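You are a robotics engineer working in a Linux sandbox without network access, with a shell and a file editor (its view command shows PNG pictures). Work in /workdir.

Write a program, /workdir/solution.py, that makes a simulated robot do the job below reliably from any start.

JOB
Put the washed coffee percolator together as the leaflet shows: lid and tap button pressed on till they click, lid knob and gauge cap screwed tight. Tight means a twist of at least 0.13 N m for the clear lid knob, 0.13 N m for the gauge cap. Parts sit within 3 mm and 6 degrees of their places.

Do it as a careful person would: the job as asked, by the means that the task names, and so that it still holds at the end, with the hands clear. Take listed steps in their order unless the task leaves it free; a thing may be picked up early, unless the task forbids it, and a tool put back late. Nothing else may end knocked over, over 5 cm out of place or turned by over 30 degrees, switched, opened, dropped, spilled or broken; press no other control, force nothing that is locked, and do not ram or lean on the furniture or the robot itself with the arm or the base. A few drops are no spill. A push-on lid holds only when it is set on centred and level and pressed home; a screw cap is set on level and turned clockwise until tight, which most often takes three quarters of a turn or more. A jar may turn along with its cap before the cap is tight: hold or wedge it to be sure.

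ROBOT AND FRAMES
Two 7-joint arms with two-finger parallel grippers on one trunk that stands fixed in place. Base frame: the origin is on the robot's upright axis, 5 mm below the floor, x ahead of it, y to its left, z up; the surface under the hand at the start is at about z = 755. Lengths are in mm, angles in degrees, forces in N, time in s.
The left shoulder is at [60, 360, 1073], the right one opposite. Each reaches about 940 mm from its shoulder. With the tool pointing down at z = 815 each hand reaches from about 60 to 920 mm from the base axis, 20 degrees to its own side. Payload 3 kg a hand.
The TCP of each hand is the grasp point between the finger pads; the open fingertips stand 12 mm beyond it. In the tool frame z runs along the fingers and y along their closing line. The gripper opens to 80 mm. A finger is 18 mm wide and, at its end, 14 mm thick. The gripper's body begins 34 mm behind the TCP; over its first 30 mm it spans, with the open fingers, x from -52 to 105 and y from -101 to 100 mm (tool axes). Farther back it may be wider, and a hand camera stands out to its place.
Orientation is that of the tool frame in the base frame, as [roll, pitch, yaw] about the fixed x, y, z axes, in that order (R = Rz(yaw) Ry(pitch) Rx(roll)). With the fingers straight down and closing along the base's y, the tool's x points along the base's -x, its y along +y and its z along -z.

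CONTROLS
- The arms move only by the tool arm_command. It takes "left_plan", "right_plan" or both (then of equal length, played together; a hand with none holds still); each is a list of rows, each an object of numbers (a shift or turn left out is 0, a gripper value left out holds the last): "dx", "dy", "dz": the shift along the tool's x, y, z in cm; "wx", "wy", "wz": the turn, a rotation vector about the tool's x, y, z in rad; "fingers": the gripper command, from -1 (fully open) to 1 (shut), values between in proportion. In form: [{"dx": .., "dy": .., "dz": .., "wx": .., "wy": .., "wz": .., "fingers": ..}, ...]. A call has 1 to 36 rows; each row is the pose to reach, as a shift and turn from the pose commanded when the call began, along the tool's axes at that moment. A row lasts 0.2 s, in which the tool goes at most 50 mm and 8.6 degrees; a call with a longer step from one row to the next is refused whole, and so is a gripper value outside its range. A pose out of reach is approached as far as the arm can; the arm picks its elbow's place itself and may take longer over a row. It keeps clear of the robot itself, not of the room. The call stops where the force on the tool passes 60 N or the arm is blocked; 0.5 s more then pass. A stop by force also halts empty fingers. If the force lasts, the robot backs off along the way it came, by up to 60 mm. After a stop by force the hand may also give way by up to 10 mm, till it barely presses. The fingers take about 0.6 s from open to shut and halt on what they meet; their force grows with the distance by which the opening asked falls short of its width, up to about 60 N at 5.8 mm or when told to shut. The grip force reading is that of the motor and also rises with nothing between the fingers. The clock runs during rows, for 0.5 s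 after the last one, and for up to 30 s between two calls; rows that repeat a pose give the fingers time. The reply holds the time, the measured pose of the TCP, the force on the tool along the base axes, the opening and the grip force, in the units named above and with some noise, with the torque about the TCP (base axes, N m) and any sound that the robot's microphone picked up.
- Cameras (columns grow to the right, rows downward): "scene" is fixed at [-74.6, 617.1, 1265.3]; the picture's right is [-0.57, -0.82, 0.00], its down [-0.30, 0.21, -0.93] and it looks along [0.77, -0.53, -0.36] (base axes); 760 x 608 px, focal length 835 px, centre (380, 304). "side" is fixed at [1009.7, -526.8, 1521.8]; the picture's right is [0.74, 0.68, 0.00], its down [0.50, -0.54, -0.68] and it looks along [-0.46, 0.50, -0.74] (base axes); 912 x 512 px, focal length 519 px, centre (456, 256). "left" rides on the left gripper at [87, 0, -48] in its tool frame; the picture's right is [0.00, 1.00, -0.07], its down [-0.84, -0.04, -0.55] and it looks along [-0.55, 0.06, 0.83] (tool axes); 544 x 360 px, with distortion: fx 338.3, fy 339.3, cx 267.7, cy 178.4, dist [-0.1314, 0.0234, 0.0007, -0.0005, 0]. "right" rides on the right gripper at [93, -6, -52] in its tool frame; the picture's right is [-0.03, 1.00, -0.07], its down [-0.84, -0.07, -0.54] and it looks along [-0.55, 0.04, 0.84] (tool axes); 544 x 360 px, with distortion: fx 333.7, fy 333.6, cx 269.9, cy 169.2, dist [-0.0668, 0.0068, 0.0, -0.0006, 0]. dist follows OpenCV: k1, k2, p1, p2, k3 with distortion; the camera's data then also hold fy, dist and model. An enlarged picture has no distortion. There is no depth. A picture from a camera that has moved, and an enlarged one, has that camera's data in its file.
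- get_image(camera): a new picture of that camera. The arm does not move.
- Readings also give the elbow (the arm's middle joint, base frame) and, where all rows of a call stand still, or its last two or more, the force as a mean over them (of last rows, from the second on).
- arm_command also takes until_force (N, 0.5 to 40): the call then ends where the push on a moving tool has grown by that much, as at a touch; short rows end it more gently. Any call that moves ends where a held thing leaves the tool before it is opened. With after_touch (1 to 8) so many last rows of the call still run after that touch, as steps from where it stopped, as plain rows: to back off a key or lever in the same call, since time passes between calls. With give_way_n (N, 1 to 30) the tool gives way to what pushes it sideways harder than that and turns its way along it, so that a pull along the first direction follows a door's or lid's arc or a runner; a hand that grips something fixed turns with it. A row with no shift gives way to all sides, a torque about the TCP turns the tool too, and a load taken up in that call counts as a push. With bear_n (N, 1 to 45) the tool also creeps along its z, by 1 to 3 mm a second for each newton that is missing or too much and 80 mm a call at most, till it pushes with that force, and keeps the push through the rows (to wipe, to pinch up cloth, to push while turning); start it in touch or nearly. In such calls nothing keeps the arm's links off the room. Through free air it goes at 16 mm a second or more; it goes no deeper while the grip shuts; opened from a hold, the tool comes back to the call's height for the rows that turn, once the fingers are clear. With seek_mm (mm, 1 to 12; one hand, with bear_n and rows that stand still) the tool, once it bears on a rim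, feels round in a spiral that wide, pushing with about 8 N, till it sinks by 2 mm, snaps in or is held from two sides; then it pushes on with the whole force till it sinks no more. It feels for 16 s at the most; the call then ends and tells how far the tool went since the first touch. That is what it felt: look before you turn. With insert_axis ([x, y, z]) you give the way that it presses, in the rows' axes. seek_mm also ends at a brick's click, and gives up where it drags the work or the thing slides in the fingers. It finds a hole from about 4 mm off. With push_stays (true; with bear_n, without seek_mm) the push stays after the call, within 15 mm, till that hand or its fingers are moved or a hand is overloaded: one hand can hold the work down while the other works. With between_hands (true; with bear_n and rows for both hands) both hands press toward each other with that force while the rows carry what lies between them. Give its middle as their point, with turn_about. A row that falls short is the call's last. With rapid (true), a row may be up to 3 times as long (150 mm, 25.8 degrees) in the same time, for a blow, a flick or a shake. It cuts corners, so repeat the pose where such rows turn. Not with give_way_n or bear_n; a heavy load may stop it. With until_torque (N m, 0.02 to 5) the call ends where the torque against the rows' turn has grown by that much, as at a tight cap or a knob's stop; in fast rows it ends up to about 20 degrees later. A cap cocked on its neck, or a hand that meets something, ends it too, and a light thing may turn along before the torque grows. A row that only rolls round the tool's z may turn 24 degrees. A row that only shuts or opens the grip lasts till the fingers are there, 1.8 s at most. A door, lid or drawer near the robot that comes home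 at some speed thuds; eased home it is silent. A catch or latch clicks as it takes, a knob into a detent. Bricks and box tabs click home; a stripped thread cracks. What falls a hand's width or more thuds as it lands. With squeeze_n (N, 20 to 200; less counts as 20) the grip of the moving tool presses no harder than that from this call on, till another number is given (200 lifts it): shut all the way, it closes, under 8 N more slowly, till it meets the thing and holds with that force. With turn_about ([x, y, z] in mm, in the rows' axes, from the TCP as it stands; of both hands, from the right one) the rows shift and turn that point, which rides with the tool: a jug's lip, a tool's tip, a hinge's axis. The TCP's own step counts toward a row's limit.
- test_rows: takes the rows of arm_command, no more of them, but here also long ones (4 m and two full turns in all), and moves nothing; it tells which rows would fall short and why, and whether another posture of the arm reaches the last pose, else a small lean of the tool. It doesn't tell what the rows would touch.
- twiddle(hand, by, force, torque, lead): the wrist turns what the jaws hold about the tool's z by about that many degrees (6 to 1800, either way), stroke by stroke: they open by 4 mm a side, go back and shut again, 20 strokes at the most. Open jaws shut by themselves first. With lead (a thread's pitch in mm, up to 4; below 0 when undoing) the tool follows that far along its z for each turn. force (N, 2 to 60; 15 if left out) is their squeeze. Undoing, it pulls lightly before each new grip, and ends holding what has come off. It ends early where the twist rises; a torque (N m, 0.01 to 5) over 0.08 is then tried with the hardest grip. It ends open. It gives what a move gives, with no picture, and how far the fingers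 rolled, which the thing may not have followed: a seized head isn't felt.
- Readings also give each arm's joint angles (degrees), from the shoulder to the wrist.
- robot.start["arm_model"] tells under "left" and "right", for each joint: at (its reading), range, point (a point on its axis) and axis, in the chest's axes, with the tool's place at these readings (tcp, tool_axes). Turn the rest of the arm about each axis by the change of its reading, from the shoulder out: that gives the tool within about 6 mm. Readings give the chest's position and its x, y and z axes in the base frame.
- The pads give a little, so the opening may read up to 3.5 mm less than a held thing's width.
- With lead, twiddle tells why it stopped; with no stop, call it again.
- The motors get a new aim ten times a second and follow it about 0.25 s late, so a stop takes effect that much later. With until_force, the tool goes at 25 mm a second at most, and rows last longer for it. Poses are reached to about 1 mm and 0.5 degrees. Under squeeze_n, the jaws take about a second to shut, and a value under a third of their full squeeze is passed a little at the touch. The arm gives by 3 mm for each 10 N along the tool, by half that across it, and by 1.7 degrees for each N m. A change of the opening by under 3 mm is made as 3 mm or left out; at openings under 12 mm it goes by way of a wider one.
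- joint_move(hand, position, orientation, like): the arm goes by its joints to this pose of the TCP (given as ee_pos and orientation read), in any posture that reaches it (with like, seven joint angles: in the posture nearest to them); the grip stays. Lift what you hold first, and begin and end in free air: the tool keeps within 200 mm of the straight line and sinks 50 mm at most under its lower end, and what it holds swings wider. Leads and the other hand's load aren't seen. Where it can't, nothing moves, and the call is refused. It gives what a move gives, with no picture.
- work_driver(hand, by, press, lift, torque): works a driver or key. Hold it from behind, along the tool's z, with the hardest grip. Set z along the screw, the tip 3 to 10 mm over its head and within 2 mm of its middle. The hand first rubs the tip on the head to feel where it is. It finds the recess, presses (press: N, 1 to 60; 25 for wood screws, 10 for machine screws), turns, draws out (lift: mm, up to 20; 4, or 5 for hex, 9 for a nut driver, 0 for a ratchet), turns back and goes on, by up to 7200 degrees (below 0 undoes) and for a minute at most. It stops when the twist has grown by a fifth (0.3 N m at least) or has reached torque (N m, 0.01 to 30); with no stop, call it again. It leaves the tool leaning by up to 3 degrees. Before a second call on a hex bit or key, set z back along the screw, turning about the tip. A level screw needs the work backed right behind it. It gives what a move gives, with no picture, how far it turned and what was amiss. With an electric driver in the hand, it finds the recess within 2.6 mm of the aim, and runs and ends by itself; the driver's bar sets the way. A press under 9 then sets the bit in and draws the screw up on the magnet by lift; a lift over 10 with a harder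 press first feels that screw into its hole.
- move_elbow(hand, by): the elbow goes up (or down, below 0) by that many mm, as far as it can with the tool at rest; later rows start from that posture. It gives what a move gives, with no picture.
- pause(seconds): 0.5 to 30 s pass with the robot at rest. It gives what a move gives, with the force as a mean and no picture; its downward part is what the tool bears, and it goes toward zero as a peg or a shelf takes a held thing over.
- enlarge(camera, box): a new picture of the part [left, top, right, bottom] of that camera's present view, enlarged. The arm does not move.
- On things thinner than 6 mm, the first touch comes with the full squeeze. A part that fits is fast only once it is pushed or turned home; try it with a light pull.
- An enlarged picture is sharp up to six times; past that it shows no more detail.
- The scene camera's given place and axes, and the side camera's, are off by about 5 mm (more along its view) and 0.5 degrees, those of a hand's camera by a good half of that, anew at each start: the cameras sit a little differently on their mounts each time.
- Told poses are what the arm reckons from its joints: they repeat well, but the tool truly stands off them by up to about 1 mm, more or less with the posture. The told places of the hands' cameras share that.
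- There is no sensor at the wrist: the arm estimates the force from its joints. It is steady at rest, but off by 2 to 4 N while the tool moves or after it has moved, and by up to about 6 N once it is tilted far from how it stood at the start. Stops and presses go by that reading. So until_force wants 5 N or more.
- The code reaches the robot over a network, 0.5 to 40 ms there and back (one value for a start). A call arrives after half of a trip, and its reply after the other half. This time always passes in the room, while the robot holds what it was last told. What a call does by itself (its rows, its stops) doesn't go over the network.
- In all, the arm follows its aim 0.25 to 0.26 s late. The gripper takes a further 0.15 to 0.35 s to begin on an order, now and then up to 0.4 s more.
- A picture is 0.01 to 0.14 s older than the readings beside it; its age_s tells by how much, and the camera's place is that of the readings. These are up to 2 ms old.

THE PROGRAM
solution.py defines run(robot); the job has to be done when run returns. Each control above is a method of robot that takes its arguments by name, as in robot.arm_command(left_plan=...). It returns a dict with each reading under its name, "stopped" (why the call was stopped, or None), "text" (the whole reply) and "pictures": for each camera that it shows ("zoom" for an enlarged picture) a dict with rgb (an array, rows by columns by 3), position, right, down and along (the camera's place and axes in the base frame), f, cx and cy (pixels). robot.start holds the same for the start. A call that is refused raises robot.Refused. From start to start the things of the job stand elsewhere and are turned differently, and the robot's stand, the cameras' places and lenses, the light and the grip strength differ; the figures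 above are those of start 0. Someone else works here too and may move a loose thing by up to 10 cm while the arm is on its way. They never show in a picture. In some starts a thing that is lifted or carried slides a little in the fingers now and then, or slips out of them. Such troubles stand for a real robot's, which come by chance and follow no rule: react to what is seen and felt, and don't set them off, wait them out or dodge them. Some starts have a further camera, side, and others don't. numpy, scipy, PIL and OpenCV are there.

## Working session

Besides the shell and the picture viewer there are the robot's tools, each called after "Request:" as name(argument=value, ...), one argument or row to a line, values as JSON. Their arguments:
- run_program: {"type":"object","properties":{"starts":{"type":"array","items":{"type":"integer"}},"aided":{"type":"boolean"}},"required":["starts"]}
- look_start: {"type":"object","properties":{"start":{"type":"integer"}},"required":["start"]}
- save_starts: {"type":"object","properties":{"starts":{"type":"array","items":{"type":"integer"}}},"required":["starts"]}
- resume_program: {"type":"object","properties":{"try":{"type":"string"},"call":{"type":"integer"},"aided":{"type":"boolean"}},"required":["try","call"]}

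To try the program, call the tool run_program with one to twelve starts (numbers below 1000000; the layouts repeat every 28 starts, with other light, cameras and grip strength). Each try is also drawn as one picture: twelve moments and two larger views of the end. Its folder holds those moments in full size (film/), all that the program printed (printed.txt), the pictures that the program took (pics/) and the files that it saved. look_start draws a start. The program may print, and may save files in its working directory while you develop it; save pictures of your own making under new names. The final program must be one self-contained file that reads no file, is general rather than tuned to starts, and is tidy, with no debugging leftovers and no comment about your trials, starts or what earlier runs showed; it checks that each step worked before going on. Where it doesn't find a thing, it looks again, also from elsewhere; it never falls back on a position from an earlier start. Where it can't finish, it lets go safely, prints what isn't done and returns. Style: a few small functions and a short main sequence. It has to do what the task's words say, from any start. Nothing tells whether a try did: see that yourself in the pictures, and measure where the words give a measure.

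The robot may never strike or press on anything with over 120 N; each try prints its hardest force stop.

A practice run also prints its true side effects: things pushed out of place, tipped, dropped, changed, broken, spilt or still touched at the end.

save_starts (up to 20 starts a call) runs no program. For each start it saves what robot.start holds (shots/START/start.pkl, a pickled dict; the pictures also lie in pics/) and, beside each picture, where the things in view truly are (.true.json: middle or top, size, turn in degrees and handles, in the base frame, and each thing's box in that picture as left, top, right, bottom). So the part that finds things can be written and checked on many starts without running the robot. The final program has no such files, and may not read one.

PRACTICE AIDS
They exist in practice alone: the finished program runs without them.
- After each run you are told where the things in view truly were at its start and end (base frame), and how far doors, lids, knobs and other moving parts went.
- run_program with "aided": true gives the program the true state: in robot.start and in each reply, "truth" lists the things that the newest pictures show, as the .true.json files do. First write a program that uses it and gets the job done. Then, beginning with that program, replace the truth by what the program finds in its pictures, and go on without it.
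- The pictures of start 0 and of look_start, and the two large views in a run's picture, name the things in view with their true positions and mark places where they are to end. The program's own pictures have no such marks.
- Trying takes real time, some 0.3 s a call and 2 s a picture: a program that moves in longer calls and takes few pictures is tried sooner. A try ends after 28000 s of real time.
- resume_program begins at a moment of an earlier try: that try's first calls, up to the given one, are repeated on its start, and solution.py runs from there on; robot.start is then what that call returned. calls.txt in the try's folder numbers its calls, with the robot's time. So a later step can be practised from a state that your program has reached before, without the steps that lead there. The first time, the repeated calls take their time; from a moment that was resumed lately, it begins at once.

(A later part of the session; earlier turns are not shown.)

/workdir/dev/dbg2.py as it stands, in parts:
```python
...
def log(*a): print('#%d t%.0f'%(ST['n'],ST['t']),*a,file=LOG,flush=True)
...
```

Request:
run_program(
  starts=[44,20,12,48],
  aided=true,
)

```text
start 44: the program ran to its end; ended at 1037 s after 672 calls; force stops 0; side effects: none; picture: runs/052_start44/film.png
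truly, at the start (base frame, mm): coffee percolator middle [613.0, 97.0, 849.0], turned -81.0 degrees; pump stem middle [654.0, 454.0, 763.0], turned 63.0 degrees; basket spring middle [538.0, 281.0, 759.0], turned 89.0 degrees; brass collar middle [613.0, 457.0, 754.0], turned 33.0 degrees; coffee basket middle [693.0, 307.0, 771.0], turned -127.0 degrees; spreader plate middle [699.0, 415.0, 758.0], turned 99.0 degrees; gauge tube middle [538.0, -275.0, 816.0], turned 9.0 degrees; percolator lid middle [690.0, -211.0, 766.0], turned -75.0 degrees; clear lid knob middle [580.0, -147.0, 764.0], turned 32.0 degrees; gauge cap middle [484.0, -213.0, 763.0], turned -80.0 degrees; tap button middle [496.0, -134.0, 760.0], turned -165.0 degrees; green parts tray middle [616.0, -204.0, 756.0], turned -103.0 degrees; coffee percolator leaflet middle [873.0, 57.0, 1031.0], turned -93.0 degrees
truly, at the end (base frame, mm): coffee percolator middle [622.0, 97.0, 849.0], turned -87.0 degrees; pump stem middle [646.0, 97.0, 870.0], turned 94.0 degrees; basket spring middle [646.0, 97.0, 869.0], turned 83.0 degrees; brass collar middle [646.0, 97.0, 884.0], turned 53.0 degrees; coffee basket middle [646.0, 98.0, 910.0], turned 146.0 degrees; spreader plate middle [646.0, 98.0, 940.0], turned 102.0 degrees; gauge tube middle [579.0, 28.0, 871.0], turned 4.0 degrees; percolator lid middle [647.0, 98.0, 963.0], turned -58.0 degrees; clear lid knob middle [647.0, 98.0, 987.0], turned -92.0 degrees; gauge cap middle [579.0, 28.0, 930.0], turned -27.0 degrees; tap button middle [534.0, 92.0, 830.0], turned 36.0 degrees
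truly, parts that move: mash mill crank turns from 0 (shut) to 360 (open) degrees: -0 at the start, -0 to -0 on the way, -0 at the end
The percolator is put together.
t 1037.0 calls 672 cpu 221

start 20: the program ran to its end; ended at 1758 s after 952 calls; force stops 0; side effects: none; picture: runs/052_start20/film.png
truly, at the start (base frame, mm): coffee percolator middle [579.0, -131.0, 864.0], turned -109.0 degrees; pump stem middle [586.0, 204.0, 845.0], turned 170.0 degrees; basket spring middle [719.0, -142.0, 767.0], turned 117.0 degrees; brass collar middle [548.0, 145.0, 767.0], turned 156.0 degrees; coffee basket middle [672.0, 92.0, 784.0], turned -138.0 degrees; spreader plate middle [673.0, 225.0, 771.0], turned 76.0 degrees; gauge tube middle [499.0, -460.0, 830.0], turned 20.0 degrees; percolator lid middle [669.0, -415.0, 779.0], turned -47.0 degrees; clear lid knob middle [559.0, -346.0, 777.0], turned 86.0 degrees; gauge cap middle [461.0, -424.0, 776.0], turned 49.0 degrees; tap button middle [481.0, -307.0, 773.0], turned -120.0 degrees; green parts tray middle [676.0, 158.0, 764.0], turned -92.0 degrees; green parts tray middle [601.0, -406.0, 769.0], turned -107.0 degrees; coffee percolator leaflet middle [846.0, -157.0, 1043.0], turned -97.0 degrees
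truly, at the end (base frame, mm): coffee percolator middle [566.0, -79.0, 864.0], turned -90.0 degrees; pump stem middle [592.0, -80.0, 886.0], turned 160.0 degrees; basket spring middle [591.0, -79.0, 885.0], turned -159.0 degrees; brass collar middle [591.0, -79.0, 900.0], turned 72.0 degrees; coffee basket middle [593.0, -79.0, 927.0], turned 148.0 degrees; spreader plate middle [592.0, -79.0, 958.0], turned 60.0 degrees; gauge tube middle [518.0, -147.0, 887.0], turned 60.0 degrees; percolator lid middle [592.0, -79.0, 981.0], turned -1.0 degrees; clear lid knob middle [592.0, -79.0, 1005.0], turned 157.0 degrees; gauge cap middle [517.0, -146.0, 947.0], turned -127.0 degrees; tap button middle [476.0, -78.0, 844.0], turned 49.0 degrees
truly, parts that move: mash mill crank turns from 0 (shut) to 360 (open) degrees: -0 at the start, -0 to -0 on the way, -0 at the end; cheese grater crank turns from 0 (shut) to 360 (open) degrees: -0 at the start, -0 to -0 on the way, -0 at the end; citrus press lever turns from 0 (shut) to 80 (open) degrees: -0 at the start, -0 to -0 on the way, -0 at the end
Trouble: stopped in row 7 (right hand): the arm was blocked; the commanded pose is now the measured one
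Trouble: stopped in row 5 (right hand): the arm was blocked (forearm on something outside); the commanded pose is now the measured one
Trouble: stopped in row 2 (right hand): the arm was blocked (forearm on something outside); the commanded pose is now the measured one
Trouble: the coffee basket is not where it was seen
The percolator is put together.
t 1757.7 calls 952 cpu 661

start 12: the program ran to its end; ended at 437 s after 256 calls; force stops 0; side effects: none; picture: runs/052_start12/film.png
truly, at the start (base frame, mm): coffee percolator middle [696.0, 83.0, 854.0], turned 87.0 degrees; pump stem middle [875.0, 366.0, 835.0], turned -71.0 degrees; basket spring middle [745.0, 214.0, 763.0], turned -56.0 degrees; brass collar middle [826.0, 441.0, 757.0], turned 102.0 degrees; coffee basket middle [695.0, 338.0, 774.0], turned -136.0 degrees; spreader plate middle [858.0, 278.0, 761.0], turned -103.0 degrees; gauge tube middle [744.0, -208.0, 820.0], turned 177.0 degrees; percolator lid middle [866.0, -94.0, 769.0], turned 172.0 degrees; clear lid knob middle [720.0, -109.0, 767.0], turned -72.0 degrees; gauge cap middle [697.0, -196.0, 766.0], turned -132.0 degrees; tap button middle [650.0, -115.0, 764.0], turned -35.0 degrees; green parts tray middle [799.0, -148.0, 760.0], turned -78.0 degrees; green parts tray middle [748.0, 334.0, 754.0], turned -86.0 degrees; coffee percolator leaflet middle [1004.0, 131.0, 1034.0], turned -83.0 degrees
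truly, at the end (base frame, mm): coffee percolator middle [693.0, 79.0, 854.0], turned -77.0 degrees; pump stem middle [719.0, 86.0, 875.0], turned -119.0 degrees; basket spring middle [744.0, 214.0, 763.0], turned -56.0 degrees; brass collar middle [826.0, 441.0, 757.0], turned 102.0 degrees; coffee basket middle [695.0, 338.0, 774.0], turned -137.0 degrees; spreader plate middle [858.0, 277.0, 761.0], turned -103.0 degrees; gauge tube middle [744.0, -208.0, 820.0], turned 177.0 degrees; percolator lid middle [866.0, -94.0, 769.0], turned 172.0 degrees; clear lid knob middle [720.0, -109.0, 767.0], turned -72.0 degrees; gauge cap middle [697.0, -196.0, 766.0], turned -132.0 degrees; tap button middle [650.0, -115.0, 764.0], turned -35.0 degrees
truly, parts that move: mash mill crank turns from 0 (shut) to 360 (open) degrees: -0 at the start, -0 to -0 on the way, -0 at the end
Trouble: the pump stem does not go on
Trouble: the basket spring is stuck fast in the tray's rim
Not done: basket spring, brass collar, coffee basket, spreader plate, lid, lid knob, gauge tube, gauge cap, tap button
t 437.4 calls 256 cpu 87

start 48: the program ran to its end; ended at 1982 s after 1223 calls; force stops 0; side effects: none; picture: runs/052_start48/film.png
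truly, at the start (base frame, mm): coffee percolator middle [579.0, -131.0, 864.0], turned -109.0 degrees; pump stem middle [586.0, 204.0, 845.0], turned 170.0 degrees; basket spring middle [719.0, -142.0, 767.0], turned 117.0 degrees; brass collar middle [548.0, 145.0, 767.0], turned 156.0 degrees; coffee basket middle [672.0, 92.0, 784.0], turned -138.0 degrees; spreader plate middle [673.0, 225.0, 771.0], turned 76.0 degrees; gauge tube middle [499.0, -460.0, 830.0], turned 20.0 degrees; percolator lid middle [669.0, -415.0, 779.0], turned -47.0 degrees; clear lid knob middle [559.0, -347.0, 777.0], turned 86.0 degrees; gauge cap middle [461.0, -424.0, 776.0], turned 49.0 degrees; tap button middle [481.0, -307.0, 773.0], turned -120.0 degrees; green parts tray middle [601.0, -406.0, 769.0], turned -107.0 degrees; green parts tray middle [676.0, 158.0, 764.0], turned -92.0 degrees; coffee percolator leaflet middle [846.0, -157.0, 1043.0], turned -97.0 degrees
truly, at the end (base frame, mm): coffee percolator middle [533.0, -134.0, 864.0], turned -84.0 degrees; pump stem middle [559.0, -131.0, 886.0], turned -166.0 degrees; basket spring middle [558.0, -131.0, 885.0], turned -151.0 degrees; brass collar middle [558.0, -131.0, 899.0], turned 61.0 degrees; coffee basket middle [559.0, -131.0, 926.0], turned 168.0 degrees; spreader plate middle [559.0, -132.0, 957.0], turned 67.0 degrees; gauge tube middle [491.0, -207.0, 887.0], turned 51.0 degrees; percolator lid middle [558.0, -131.0, 981.0], turned -12.0 degrees; clear lid knob middle [558.0, -131.0, 1005.0], turned 179.0 degrees; gauge cap middle [492.0, -207.0, 947.0], turned -120.0 degrees; tap button middle [603.0, -374.0, 773.0], turned 136.0 degrees
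truly, parts that move: mash mill crank turns from 0 (shut) to 360 (open) degrees: -0 at the start, -0 to -0 on the way, -0 at the end; cheese grater crank turns from 0 (shut) to 360 (open) degrees: -0 at the start, -0 to -0 on the way, -0 at the end
Trouble: something is in the way of the basket spring
Trouble: stopped in row 3 (right hand): the arm was blocked; the commanded pose is now the measured one
Trouble: the tap button does not go on
Trouble: the tap button does not go on
Trouble: the tap button does not go on
Trouble: the tap button does not go on
Trouble: the tap button does not go on
too many attempts
t 1981.6 calls 1223 cpu 564
```

```bash
cd /workdir && cat > dev/ll.sh <<'EOF'
#!/bin/bash
# ll.sh run pattern-start count : compact log from the first line that matches
sed -n "/$2/,\$p" /workdir/runs/$1/log.txt | grep -v "search\|fit check_pot\|until_torque" | awk '!(/fit take_hold/ && ++k%2)' | sed -e "s/ t[0-9]* */ /; s/\.0\([],]\)/\1/g; s/[{}',]//g; s/  */ /g; s/\[ /[/g; s/ \]/]/g; s/ z\[.*//; s/stopped in row \([0-9]*\) ([a-z]* hand): the \(force\|torque\).*/STOP]/; s/until_//" | cut -c1-${W:-125} | head -${3:-40}
EOF
chmod +x dev/ll.sh; dev/ll.sh 052_start48 "== tap button" 27; echo; dev/ll.sh 052_start12 "plan_insertion" 22
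```

```text
#764 == tap button 
#767 pot [558.23 -130.59 755.9] S 1.028 face -174.5 true [558.01 -130.72] 757.0 -175.0
#767 plan_pick right risk 2.48 [481.02 -306.4 779.08] [150. 29. -0.] up [0. -81. 301.]
#773 fit take_hold BUTTON [0.75 0.58] d [-0.4 -0.76 1.27] at [480.6 -307.2 773.3] tilt 0.0 true [481 -307 773] tilt 0
#775 right force: 6 [480.6 -306.9 779.8] yaw 150 F [1.6 -0.7 1.5] Tz 0.25 w 31.6 
#779 right squeeze_n: 45 [481.3 -307.7 780.1] yaw 150 F [-0.4 1.2 0.3] Tz 0.1 w 25.0 
#781 plan_insertion right risk 1.38 [442.05 -141.35 848.73] [-39.6 29.4 0.3] up [0. 0. 232.]
#787 fit see_load BUTTON [0.73 0.19] d [-0.76 -0.05 0.12] at [443. -143.1 869.9] tilt 0.1 true [443 -144 868] tilt 0
#787 load [7.64 -0.06 16.41] swing -29.4 at [443. -143.1 869.9] H [0.46 0.33 0.34 0.43 0.27 0.33]
#788 fit see_site TAP [0.36] d [2.45 -1.6 0.] at [445.1 -143.3 813.2] tilt 0.0 
#792 right force: 6 [444.8 -142.8 862.7] yaw -40 F [-1.3 -2.2 1] Tz 0.27 w 25.0 ["STOP]
#794 fit see_site TAP [0.37] d [2.54 -1.68 0.] at [445.2 -143.4 813.2] tilt 0.0 
#796 right force: 6 [444.6 -143.2 863.] yaw -40 F [0 -1.4 -0.8] Tz 0.08 w 25.0 ["STOP]
#799 fit see_load BUTTON [0.71 0.16] d [-0.39 0.01 0.14] at [443.4 -141.7 868.8] tilt 0.4 true [443 -142 867] tilt 1
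#799 load [8. 0.01 16.44] swing -29.4 at [443.4 -141.7 868.8] H [0.43 0.37 0.35 0.43 0.3 0.31]
#800 fit see_site TAP [0.39] d [2.34 -1.32 0.] at [445. -143. 813.2] tilt 0.0 
#804 right force: 6 [444.1 -142.8 862.1] yaw -40 F [-0.9 -1.3 1.1] Tz 0.09 w 25.0 ["STOP]
#807 fit see_load BUTTON [0.73 0.2] d [-0.27 0.06 -0.45] at [443. -141.8 869.8] tilt 0.2 true [442 -142 868] tilt 1
#807 load [7.75 0.06 15.98] swing -29.5 at [443. -141.8 869.8] H [0.46 0.47 0.32 0.47 0.26 0.34]
#808 fit see_site TAP [0.38] d [2.65 -1.58 0.] at [445.3 -143.3 813.2] tilt 0.0 
#812 right force: 6 [445.4 -143.7 862.5] yaw -39 F [-0.4 -0.1 1] Tz 0.12 w 25.0 ["STOP]
#815 fit see_load BUTTON [0.71 0.18] d [0.33 0.03 -0.2] at [442.3 -141.6 868.9] tilt 0.3 true [442 -143 867] tilt 1
#815 load [8.08 0.1 15.77] swing -29.5 at [442.3 -141.6 868.9] H [0.44 0.34 0.32 0.29 0.25 0.3]
#816 fit see_site TAP [0.37] d [2.46 -1.48 0.] at [445.1 -143.2 813.2] tilt 0.0 
#820 right force: 6 [443.3 -142.1 860.5] yaw -40 F [-3.7 -0.9 0.7] Tz 0.14 w 25.0 ["STOP]
#820 !! TROUBLE the tap button does not go on @ [fetch insert] true [444 -143 852] tilt 3
#821 plan_setting_down right risk 0.47 [602.98 -375.16 778.31] [80.4 29.55 0.27] up [0. 0. 302.]

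#118 plan_insertion left risk 0.20 [716.97 85.1 943.97] [-61.8 15.9 -0.] up [0. 0. 195.]
#124 fit see_load STEM [0.45 0.53] d [-0.92 -0.54 0.37] at [717.1 84.5 1057.4] tilt 0.3 true [718 85 1040] tilt 0
#124 load [41.46 -0.62 148.51] swing -15.8 at [717.1 84.5 1057.4] H [0.49 0.48 0.26 0.3 0.19 0.27]
#125 fit see_site RIM [0.8] d [0.49 0.01 0.] at [717.3 85.3 959.6] tilt 0.0 
#129 left force: 6 [717.1 85.4 965.2] yaw -62 F [1.3 1.9 2] Tz 0.16 w 8.8 ["STOP]
#131 fit see_site RIM [0.79] d [0.43 -0.02 0.] at [717.3 85.3 959.6] tilt 0.0 
#135 left force: 6 [717.9 84.7 965.] yaw -61 F [0.3 2.3 0.8] Tz 0.05 w 8.8 ["STOP]
#138 fit see_load STEM [0.41 0.55] d [-0.6 -1.03 0.31] at [715.5 84. 1057.] tilt 0.3 true [716 84 1037] tilt 0
#138 load [42.35 -1.36 148.28] swing -16.3 at [715.5 84. 1057.] H [0.48 0.49 0.25 0.5 0.19 0.28]
#139 fit see_site RIM [0.8] d [0.32 -0.03 0.] at [717.2 85.3 959.6] tilt 0.0 
#143 left force: 6 [718. 86.1 967.1] yaw -62 F [0.2 2.7 1.3] Tz 0.03 w 8.8 ["STOP]
#146 fit see_load STEM [0.43 0.55] d [-0.15 -0.02 0.08] at [715.6 84.1 1057.1] tilt 0.3 true [716 84 1037] tilt 0
#146 load [42.16 -1.34 148.37] swing -16.2 at [715.6 84.1 1057.1] H [0.49 0.51 0.26 0.51 0.2 0.25]
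#147 fit see_site RIM [0.8] d [0.47 -0.13 0.] at [717.3 85.2 959.6] tilt 0.0 
#149 left force: 6 [720. 84.4 967.1] yaw -62 F [2.8 1.2 1.3] Tz -0.04 w 8.8 ["STOP]
#152 fit see_load STEM [0.46 0.54] d [0.59 -0.46 -0.07] at [714.3 83.7 1057.] tilt 1.0 true [714 84 1038] tilt 1
#152 load [43.72 -2.28 148.01] swing -16.9 at [714.3 83.7 1057.] H [0.5 0.5 0.26 0.5 0.19 0.23]
#153 fit see_site RIM [0.81] d [0.34 -0.18 0.] at [717.2 85.2 959.6] tilt 0.0 
#157 left force: 6 [717.7 87.8 966.9] yaw -62 F [-0.2 1.4 2.8] Tz 0.23 w 8.8 ["STOP]
#157 !! TROUBLE the pump stem does not go on @ [fetch insert] true [718 87 875] tilt 0
#158 plan_setting_down left risk 0.12 [794.17 375.48 906.15] [-46.81 16.93 0.56] up [0. 0. 233.]
#161 left force: 6 [794.1 374.3 926.4] yaw -47 F [0.9 0.3 1.3] Tz 0.12 w 8.8 ["STOP]
```

```bash
cd /workdir && ls && wc -l src/* && cat src/g_work.py
```

```text
__pycache__
dev
pics
runs
shots
solution.py
src
start0
  174 src/a_geo.py
   52 src/b_shapes.py
  173 src/c_vis.py
  165 src/d_hand.py
  256 src/e_bench.py
  195 src/f_plan.py
  395 src/g_work.py
 1410 total


# ------------------------------------------------------------------ handling

def close_up(hand, shape, pose):
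    return hand.look(apply(pose, shape.middle), 20 + max(35, shape.radius, norm(pose[:2, 2]) * shape.height / 2))


def take_hold(bench, hand, way, part, pose, ground):
    """Come down on a part, looking for it on the way, and grip it. In a tight place the fingers open less."""
    room = clearance(hand, way[0], CENTRE[None], bench.surroundings(but=part.shape), part.width)[0]
    hand.open(part.width * bench.scale + np.clip(room, 6, PLAY))
    bench.enter(hand, way)
    climb, spot, views = (way[2] - way[1])[:3, 3], apply(pose, part.shape.middle), []
    for height in 130, 0:
        hand.move(shifted(way[1], climb * min(1, height / climb[2])), step=CAREFUL)
        views.append(close_up(hand, part.shape, pose))
    seen, found = fit_resting(views, part.shape, pose, 3 if tilt(pose) < 45 else 5, ground)
    bench.confirm(found.mean() > .33 and found[-1] > .28, spot, f"the {part.name} is not where it was seen")
    tool = seen @ inv(pose) @ way[0]
    hand.move(shifted(tool, (HOVER - 3) * UP))
    bench.snags.append(apply(tool, 7 * UP + np.outer([-1, 1], (hand.width / 2 + 7) * Y)))
    hand.reach(tool, part.name, 9 if part.shape is SPRING else 4)
    bench.snags.clear()
    hand.shut(45 if tilt(pose) < 45 else 60)
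    bench.confirm(-5.5 < hand.width - part.width * bench.scale < 1.2, spot, f"the fingers missed the {part.name}")
    held = inv(hand.pose) @ seen
    return Load(part, shifted(held, -held[1, 3] * Y), seen)


def see_load(bench, hand):
    """See with both cameras whether the part has slid in the fingers."""
    part, held, _ = hand.load
    views = [close_up(either, part.shape, hand.pose @ held) for either in (hand, bench.other(hand))]
    swung = [hand.pose @ frame(axes=turn(angle * Y)) @ held for angle in (0, -5, 5, -10, 10)]
    fits = [fit(views, part.shape, swung[0], [.4, .2, .5, .2, .3], about=hand.pose),
            *[fit(views, part.shape, start, [2.5, .3, 3, .5, 1.5], about=hand.pose) for start in swung]]
    pose, found = fits[np.argmax([found.mean() + .06 * (k == 0) for k, (_, found) in enumerate(fits)])]
    need(found.max() > .25, f"the {part.name} has shifted in the fingers")
    return hand.load._replace(held=inv(hand.pose) @ pose)


def see_site(bench, hand):
    """Where exactly the part in the fingers is to go. What it hides, the other hand's camera must see in place."""
    part, held, _ = hand.load
    site = bench.place(part, 0)
    for either in hand, bench.other(hand):
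        view = close_up(either, part.mark, site)
        view.cover(apply(hand.pose @ held, part.shape.cloud))
        hand.mask_fingers(view)
        seen, found = fit([view], part.mark, site, [1.5, 1.5, 0])
        if found[0] > .25:
            return (seen if either is hand else site)[:3, 3] * [1, 1, 0]
    raise Trouble(f"the place for the {part.name} does not show")


def tray_rose(before, after, spots):
    """Whether the green at these spots of one view shows higher up in the other."""
    was, matches = before.colours(spots), {}
    for rise in range(-4, 25, 2):
        now = after.colours(spots + rise * UP)
        shown = was.any(1) & now.any(1)
        matches[rise] = np.corrcoef(was[shown] @ GREEN, now[shown] @ GREEN)[0, 1] if shown.sum() > 200 else 0
    return max(matches.values()) > .8 and max(matches, key=matches.get) > 10


def try_lifting(hand):
    """Raise the part in the fingers a little, and put it back if the tray comes up with it."""
    (part, held, taken), start, views = hand.load, hand.pose, []
    for pose in start, shifted(start, 20 * UP):
        hand.move(pose, step=10)
        views.append(hand.look())
        hand.mask_fingers(views[-1])
        views[-1].cover(apply(hand.pose @ held, part.shape.cloud))
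    if tray_rose(*views, taken[:3, 3] + grid(range(-90, 91, 3), range(-90, 91, 3), [5])):
        hand.feel(start)
        release(hand)
        raise Stuck(f"the {part.name} is stuck fast in the tray's rim")


def pick(bench, part, planned):
    """Take a loose part and lift it into free air."""
    (risk, hand, way), pose = planned, bench.loose[part.shape]
    need(risk < 20, f"the {part.name} cannot be reached safely")
    hand.load = take_hold(bench, hand, way, part, pose, bench.ground(pose[:3, 3]))
    del bench.loose[part.shape]
    if any(abs(depth(corners, pose[:3, 3])) < part.shape.radius + 15 for corners in bench.trays):
        try_lifting(hand)
    else:
        hand.move(shifted(hand.pose, 20 * UP), step=10)
    hand.leave()
    return hand


def upright_at(hand, base):
    """The tool pose at which the part in the fingers stands upright on the point base."""
    pose = hand.pose @ hand.load.held
    return frame(base, between(pose[:3, 2], UP)) @ frame(-pose[:3, 3]) @ hand.pose


def release(hand):
    hand.load = None
    if hand.width > .5:
        hand.open(hand.width + 12)
    hand.leave()


def set_down(bench, hand, elsewhere):
    """Put the part in the fingers on a tray."""
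    way = plan_setting_down(bench, hand, hand.load, elsewhere).way
    bench.enter(hand, way)
    hand.move(way[1], step=CAREFUL)
    hand.feel(shifted(way[0], -2 * UP))
    bench.loose[hand.load.part.shape] = way[0] @ hand.load.held
    release(hand)


def let_go(bench):
    """Put down what the hands carry, and take them off the work."""
    for hand in bench.in_turn():
        with suppress(Trouble):
            if hand.load and hand.width > 4:
                hand.leave()
                set_down(bench, hand, elsewhere=False)
        with suppress(Trouble):
            release(hand)
            bench.park(but=bench.other(hand))
        hand.unwind(bench.parked(hand))


def insert(bench, hand):
    """Put the part in the fingers on or into the pot."""
    gripped = hand.load
    part, way = gripped.part, plan_insertion(bench, hand, gripped).way
    end = (way[0] @ gripped.held)[2, 3]
    onlooker, target = bench.other(hand), apply(way[1] @ gripped.held, part.shape.middle)
    bench.enter(hand, way)
    with suppress(Trouble):
        onlooker.move(onlooker.aimed(target, np.clip(165 - target[0] / 6, 60, 90), 42, 400))
    bench.brought, hand.sounds, onlooker.sounds = part, [], []
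    for by_sight, nudge in (True, 0), (False, 0), (True, 0), (True, 1.5), (True, -1.5):
        hand.move(way[1], step=CAREFUL)
        need(hand.width > part.width - 7, f"the {part.name} slipped out")
        hand.load = see_load(bench, hand) if by_sight else gripped
        aim = see_site(bench, hand) + nudge * heading(hand.angles(hand.pose)[0])
        hand.settle(upright_at(hand, aim + bench.place(part, part.mouth + 5)[2, 3] * UP))
        goal = upright_at(hand, aim + end * UP)
        hand.feel(shifted(goal, max(0, way[0][2, 3] - 3 - goal[2, 3]) * UP))
        if (hand.pose @ hand.load.held)[2, 3] < end + 6:
            return release(hand)
    raise Trouble(f"the {part.name} does not go on")


def carry_pot(bench, angle, shift):
    """Lift the open pot a little by its rim, turn and shift it, and set it down.

    Its far side stays on the table, so that side has to trail.
    """
    path = [shifted(bench.pot @ frame(axes=turn(share * angle * UP)), share * shift) @ inv(bench.pot)
            for share in np.linspace(0, 1, 16)]
    plans = []
    for hand, side, lean in product(bench.hands, (-1, 1), (0, 20)):
        held = inv(frame(apply(bench.pot, 204 * UP) + 66.6 * bench.scale * side * Y, attitude(0, lean))) @ bench.pot
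        tools = [(max(strain(hand, step @ tool) for step in path[::5]), tool) for tool in around(bench.pot, held)
                 if (tool - bench.pot)[:3, 3] @ shift >= 45 * norm(shift)]
        for risk, tool in sorted(tools, key=first)[:4]:
            start, end = (plan(bench, hand, [step @ tool], 24) for step in (path[0], shifted(path[-1], -shift)))
            plans.append((risk + start.risk + end.risk, hand, start.way, end.way))
    _, hand, way, way_back = min(plans, key=first)
    hand.open(24)
    bench.enter(hand, way)
    hand.reach(way[0], "pot's rim")
    hand.shut(60)
    hand.way = [shifted(pose, shift) for pose in way_back]
    hand.move(*[shifted(step @ way[0], 8 * UP) for step in path])
    hand.feel(path[-1] @ way[0])
    bench.pot = path[-1] @ bench.pot
    release(hand)
    check_pot(bench)


def face_pot(bench):
    """Turn the open pot till its tap faces the robot and its handle can be held, and bring it within easy reach."""
    def amiss(shift):
        """By how much the shifted pot stands too far from a shoulder, or its tap juts out over the table."""
        far = max(norm((bench.pot[:3, 3] + shift - hand.shoulder)[:2]) for hand in bench.hands)
        return max(0, far - 835, -bench.inset(apply(bench.pot, AT_TAP) + shift))

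    for _ in range(5 * (bench.top is RIM)):
        off = wrap(188 - bearing(bench.pot[:3, 0]))
        if abs(off) > 32 or off > 6 and plan_handle(bench, bench.hands[0], turned=-8).risk > 4:
            carry_pot(bench, np.clip(off, -85, 85), CENTRE)
        elif amiss(CENTRE) > 10:
            shifts = [shift for shift in pot_shifts(bench) if amiss(shift) < amiss(CENTRE) - 10]
            if shifts:
                carry_pot(bench, 0, min(shifts, key=lambda shift: 20 * amiss(shift) + norm(shift) + abs(shift[1])))


def move_aside(bench, part):
    set_down(bench, pick(bench, part, plan_pick(bench, part, plan_setting_down)), elsewhere=True)


def slide(bench, part, planned, shift):
    """Slide a low part along, with the shut fingers on its top."""
    _, hand, way = planned
    hand.shut(40)
    bench.enter(hand, way)
    hand.move(way[1], step=CAREFUL)
    hand.feel(way[0])
    hand.bear(8, shift)
    bench.loose[part.shape], bench.snags = shifted(bench.loose[part.shape], shift), []
    hand.leave()


def remedies(bench, part, present):
    """What may lessen the present risk of taking a part, with the risk that remains: to move it, a neighbour or the pot."""
    pose = bench.loose[part.shape]

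    def risk(**changes):
        trial = copy(bench)
        vars(trial).update(changes)
        return plan_pick(trial, part, plan_insertion if tilt(pose) < 45 else plan_setting_down).risk + 1.5

    if tilt(pose) > 45:
        yield risk(), partial(move_aside, bench, part)
    elif part.shape is COLLAR:
        planned, shift = plan_slide(bench, part)
        there = {**bench.loose, COLLAR: shifted(pose, shift)}
        yield risk(loose=there, snags=[]) + planned.risk / 2, partial(slide, bench, part, planned, shift)
    for other in PARTS:
        if other.shape in bench.loose and 0 < norm((bench.loose[other.shape] - pose)[:3, 3]) < 180:
            rest = {shape: at for shape, at in bench.loose.items() if shape is not other.shape}
            yield (risk(loose=rest) + plan_pick(bench, other, plan_setting_down).risk + 1,
                   partial(move_aside, bench, other))
    for margin, bother in (70, 2.5), (22, 12):
        shifts = np.array(pot_shifts(bench, margin))
        if bench.top is RIM and len(shifts) and bother < present:
            for shift in shifts[peaks(norm((bench.pot - pose)[:3, 3] + shifts, axis=1), shifts, 5, 55)]:
                yield risk(pot=shifted(bench.pot, shift)) + bother, partial(carry_pot, bench, 0, shift)


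def fetch(bench, part):
    """Bring a loose part to its place, making room first where that helps."""
    for rounds_left in range(4, -1, -1):
        planned = plan_pick(bench, part, plan_insertion)
        options = list(remedies(bench, part, planned.risk)) if planned.risk > 4 and rounds_left else []
        if not options or min(map(first, options)) > planned.risk:
            break
        min(options, key=first)[1]()
    insert(bench, pick(bench, part, planned))


# ------------------------------------------------------------------ fastening

TIGHT = .13


def hold_lid(bench, hand):
    """Bear on the lid with shut fingers, from the hand's side, so that it cannot turn with the knob."""
    point = apply(bench.pot, 220 * UP) + 58 * bench.scale * heading(105 * hand.sign)
    way = plan(bench, hand, [frame(point, attitude(-75 * hand.sign, 66))], 0).way
    hand.shut(40)
    bench.enter(hand, way)
    hand.reach(shifted(way[0], 8 * UP), "lid")
    need(hand.feel(shifted(way[0], -8 * UP)), "the lid is not felt in its place")
    hand.bear(30, push_stays=True)


def hold_handle(bench, hand):
    """Hold the pot by the handle on the hand's side, so that it cannot turn or tip."""
    way = plan_handle(bench, hand).way
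    hand.open(74)
    bench.enter(hand, way)
    hand.move(way[1], step=CAREFUL)
    hand.reach(way[0], "pot's handle")
    hand.shut(45)
    need(hand.width > 40, "the fingers missed the pot's handle")


def resists(hand, idle):
    """Turn on in small steps; tells whether their twist rises well over the one asked."""
    twists = []
    while len(twists) < 5 or len(twists) < 8 and sum(twists[-3:]) > 3 * TIGHT:
        hand.twist(4, 5)
        twists.append(hand.torque - idle)
        if sum(twists[-3:]) > 7 * TIGHT:
            return True
    return False


def screw(hand, stroke):
    """Turn what the fingers hold, stroke by stroke, till it is tight."""
    idle, start, width = [hand.torque], hand.yaw, hand.width
    for _ in range(2000 // stroke):
        stopped = hand.twist(hand.yaw - start + stroke, 8, stroke * .007, until_torque=.3)
        hand.open(width + 11)
        idle.append(hand.torque)
        hand.twist(hand.yaw - start, 22)
        idle.append(hand.torque)
        hand.shut(45)
        need(abs(hand.width - width) < 4, "the fingers lost their hold")
        if stopped and resists(hand, np.median(idle)):
            return
    raise Trouble("the thread does not get tight")


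def fasten(bench, part):
    """Press or screw home a part that has been set on, while the other hand steadies the pot."""
    pose, stroke, plans = bench.place(part, part.rest), {KNOB: 90, CAP: 56}.get(part.shape, 0), []
    for hand in bench.hands[part.shape is CAP:]:
        tools = [tool for lean in (0, 23, 34) for tool in grasps(bench, part, pose, lean)]
        if stroke:
            yaw = -105 * hand.sign if part.shape is KNOB else bearing((bench.pot - pose)[:3, 3])
            tools = [frame(tools[0][:3, 3], attitude(yaw + stroke / 2))]
        risk, _, way = plan(bench, hand, tools, part.width + PLAY)
        plans.append((risk + part.site.any() * plan_handle(bench, bench.other(hand)).risk, hand, way))
    _, hand, way = min(plans, key=first)
    helper = bench.other(hand)
    if part.shape is KNOB:
        hold_lid(bench, helper)
    take_hold(bench, hand, way, part, pose, pose[2, 3])
    if part.site.any():
        hold_handle(bench, helper)
    if stroke:
        screw(hand, stroke)
    else:
        hand.bear(45)
    let_go(bench)
    need(stroke or re.search("snap|click", " ".join(hand.sounds + helper.sounds)), f"the {part.name} did not click")


# ------------------------------------------------------------------ the job

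def shows_at(bench, part, height, slack=5):
    """Whether a part is seen in its place at that height, by one hand's camera or else the other's."""
    pose = bench.place(part, height)
    middle = apply(pose, part.shape.middle)
    for hand in sorted(bench.hands, key=lambda hand: norm(hand.at - middle)):
        bench.park(but=hand)
        hand.move(hand.aimed(middle, 30, *((-10, 250) if part.mark is RIM else (5, 450 - height))))
        seen, found = fit([close_up(hand, part.shape, pose)], part.shape, pose, [1, 1, 2])
        if found[0] > (.3 if part.shape is KNOB else .39) and norm(seen[:3, 3] - pose[:3, 3]) < slack:
            return True
    return False


def mount(bench, part, attempt):
    """One attempt at a step of the leaflet."""
    check_pot(bench)
    perhaps_there = bench.brought is part and attempt % 4 < 3
    if not (perhaps_there and any(shows_at(bench, part, height) for height in {part.rest, part.seat})):
        if attempt or part.shape not in bench.loose:
            survey(bench, part)
        need(part.shape in bench.loose, f"the {part.name} is not to be seen")
        face_pot(bench)
        fetch(bench, part)
    if part.fastened:
        check_pot(bench)
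        fasten(bench, part)
        check_pot(bench)
    need(shows_at(bench, part, part.seat, min(3 + attempt, 5)), f"the {part.name} does not show in its place")
    bench.fitted.append(part)
    bench.misses.clear()
    for hand in bench.hands:
        hand.failures = 0


def size_up(bench, _attempt):
    views = find_pot(bench) + calibrate(bench)
    find_front(bench, views)
    find_leaflet(bench, views)
    bench.middle = bench.pot[:3, 3]


def persist(bench, step, *arguments):
    """Do a step, and after trouble let go and try again. Tells whether it worked."""
    for attempt in range(8):
        try:
            step(bench, *arguments, attempt)
            return True
        except Trouble as trouble:
            print(f"Trouble: {trouble}")
            let_go(bench)
            if isinstance(trouble, Stuck):
                break
    return False


def run(robot):
    bench = Bench(robot)
    if persist(bench, size_up) and all(persist(bench, mount, part) for part in PARTS):
        print("The percolator is put together.")
    else:
        print("Not done:", ", ".join(part.name for part in PARTS[len(bench.fitted):]))
    let_go(bench)
```

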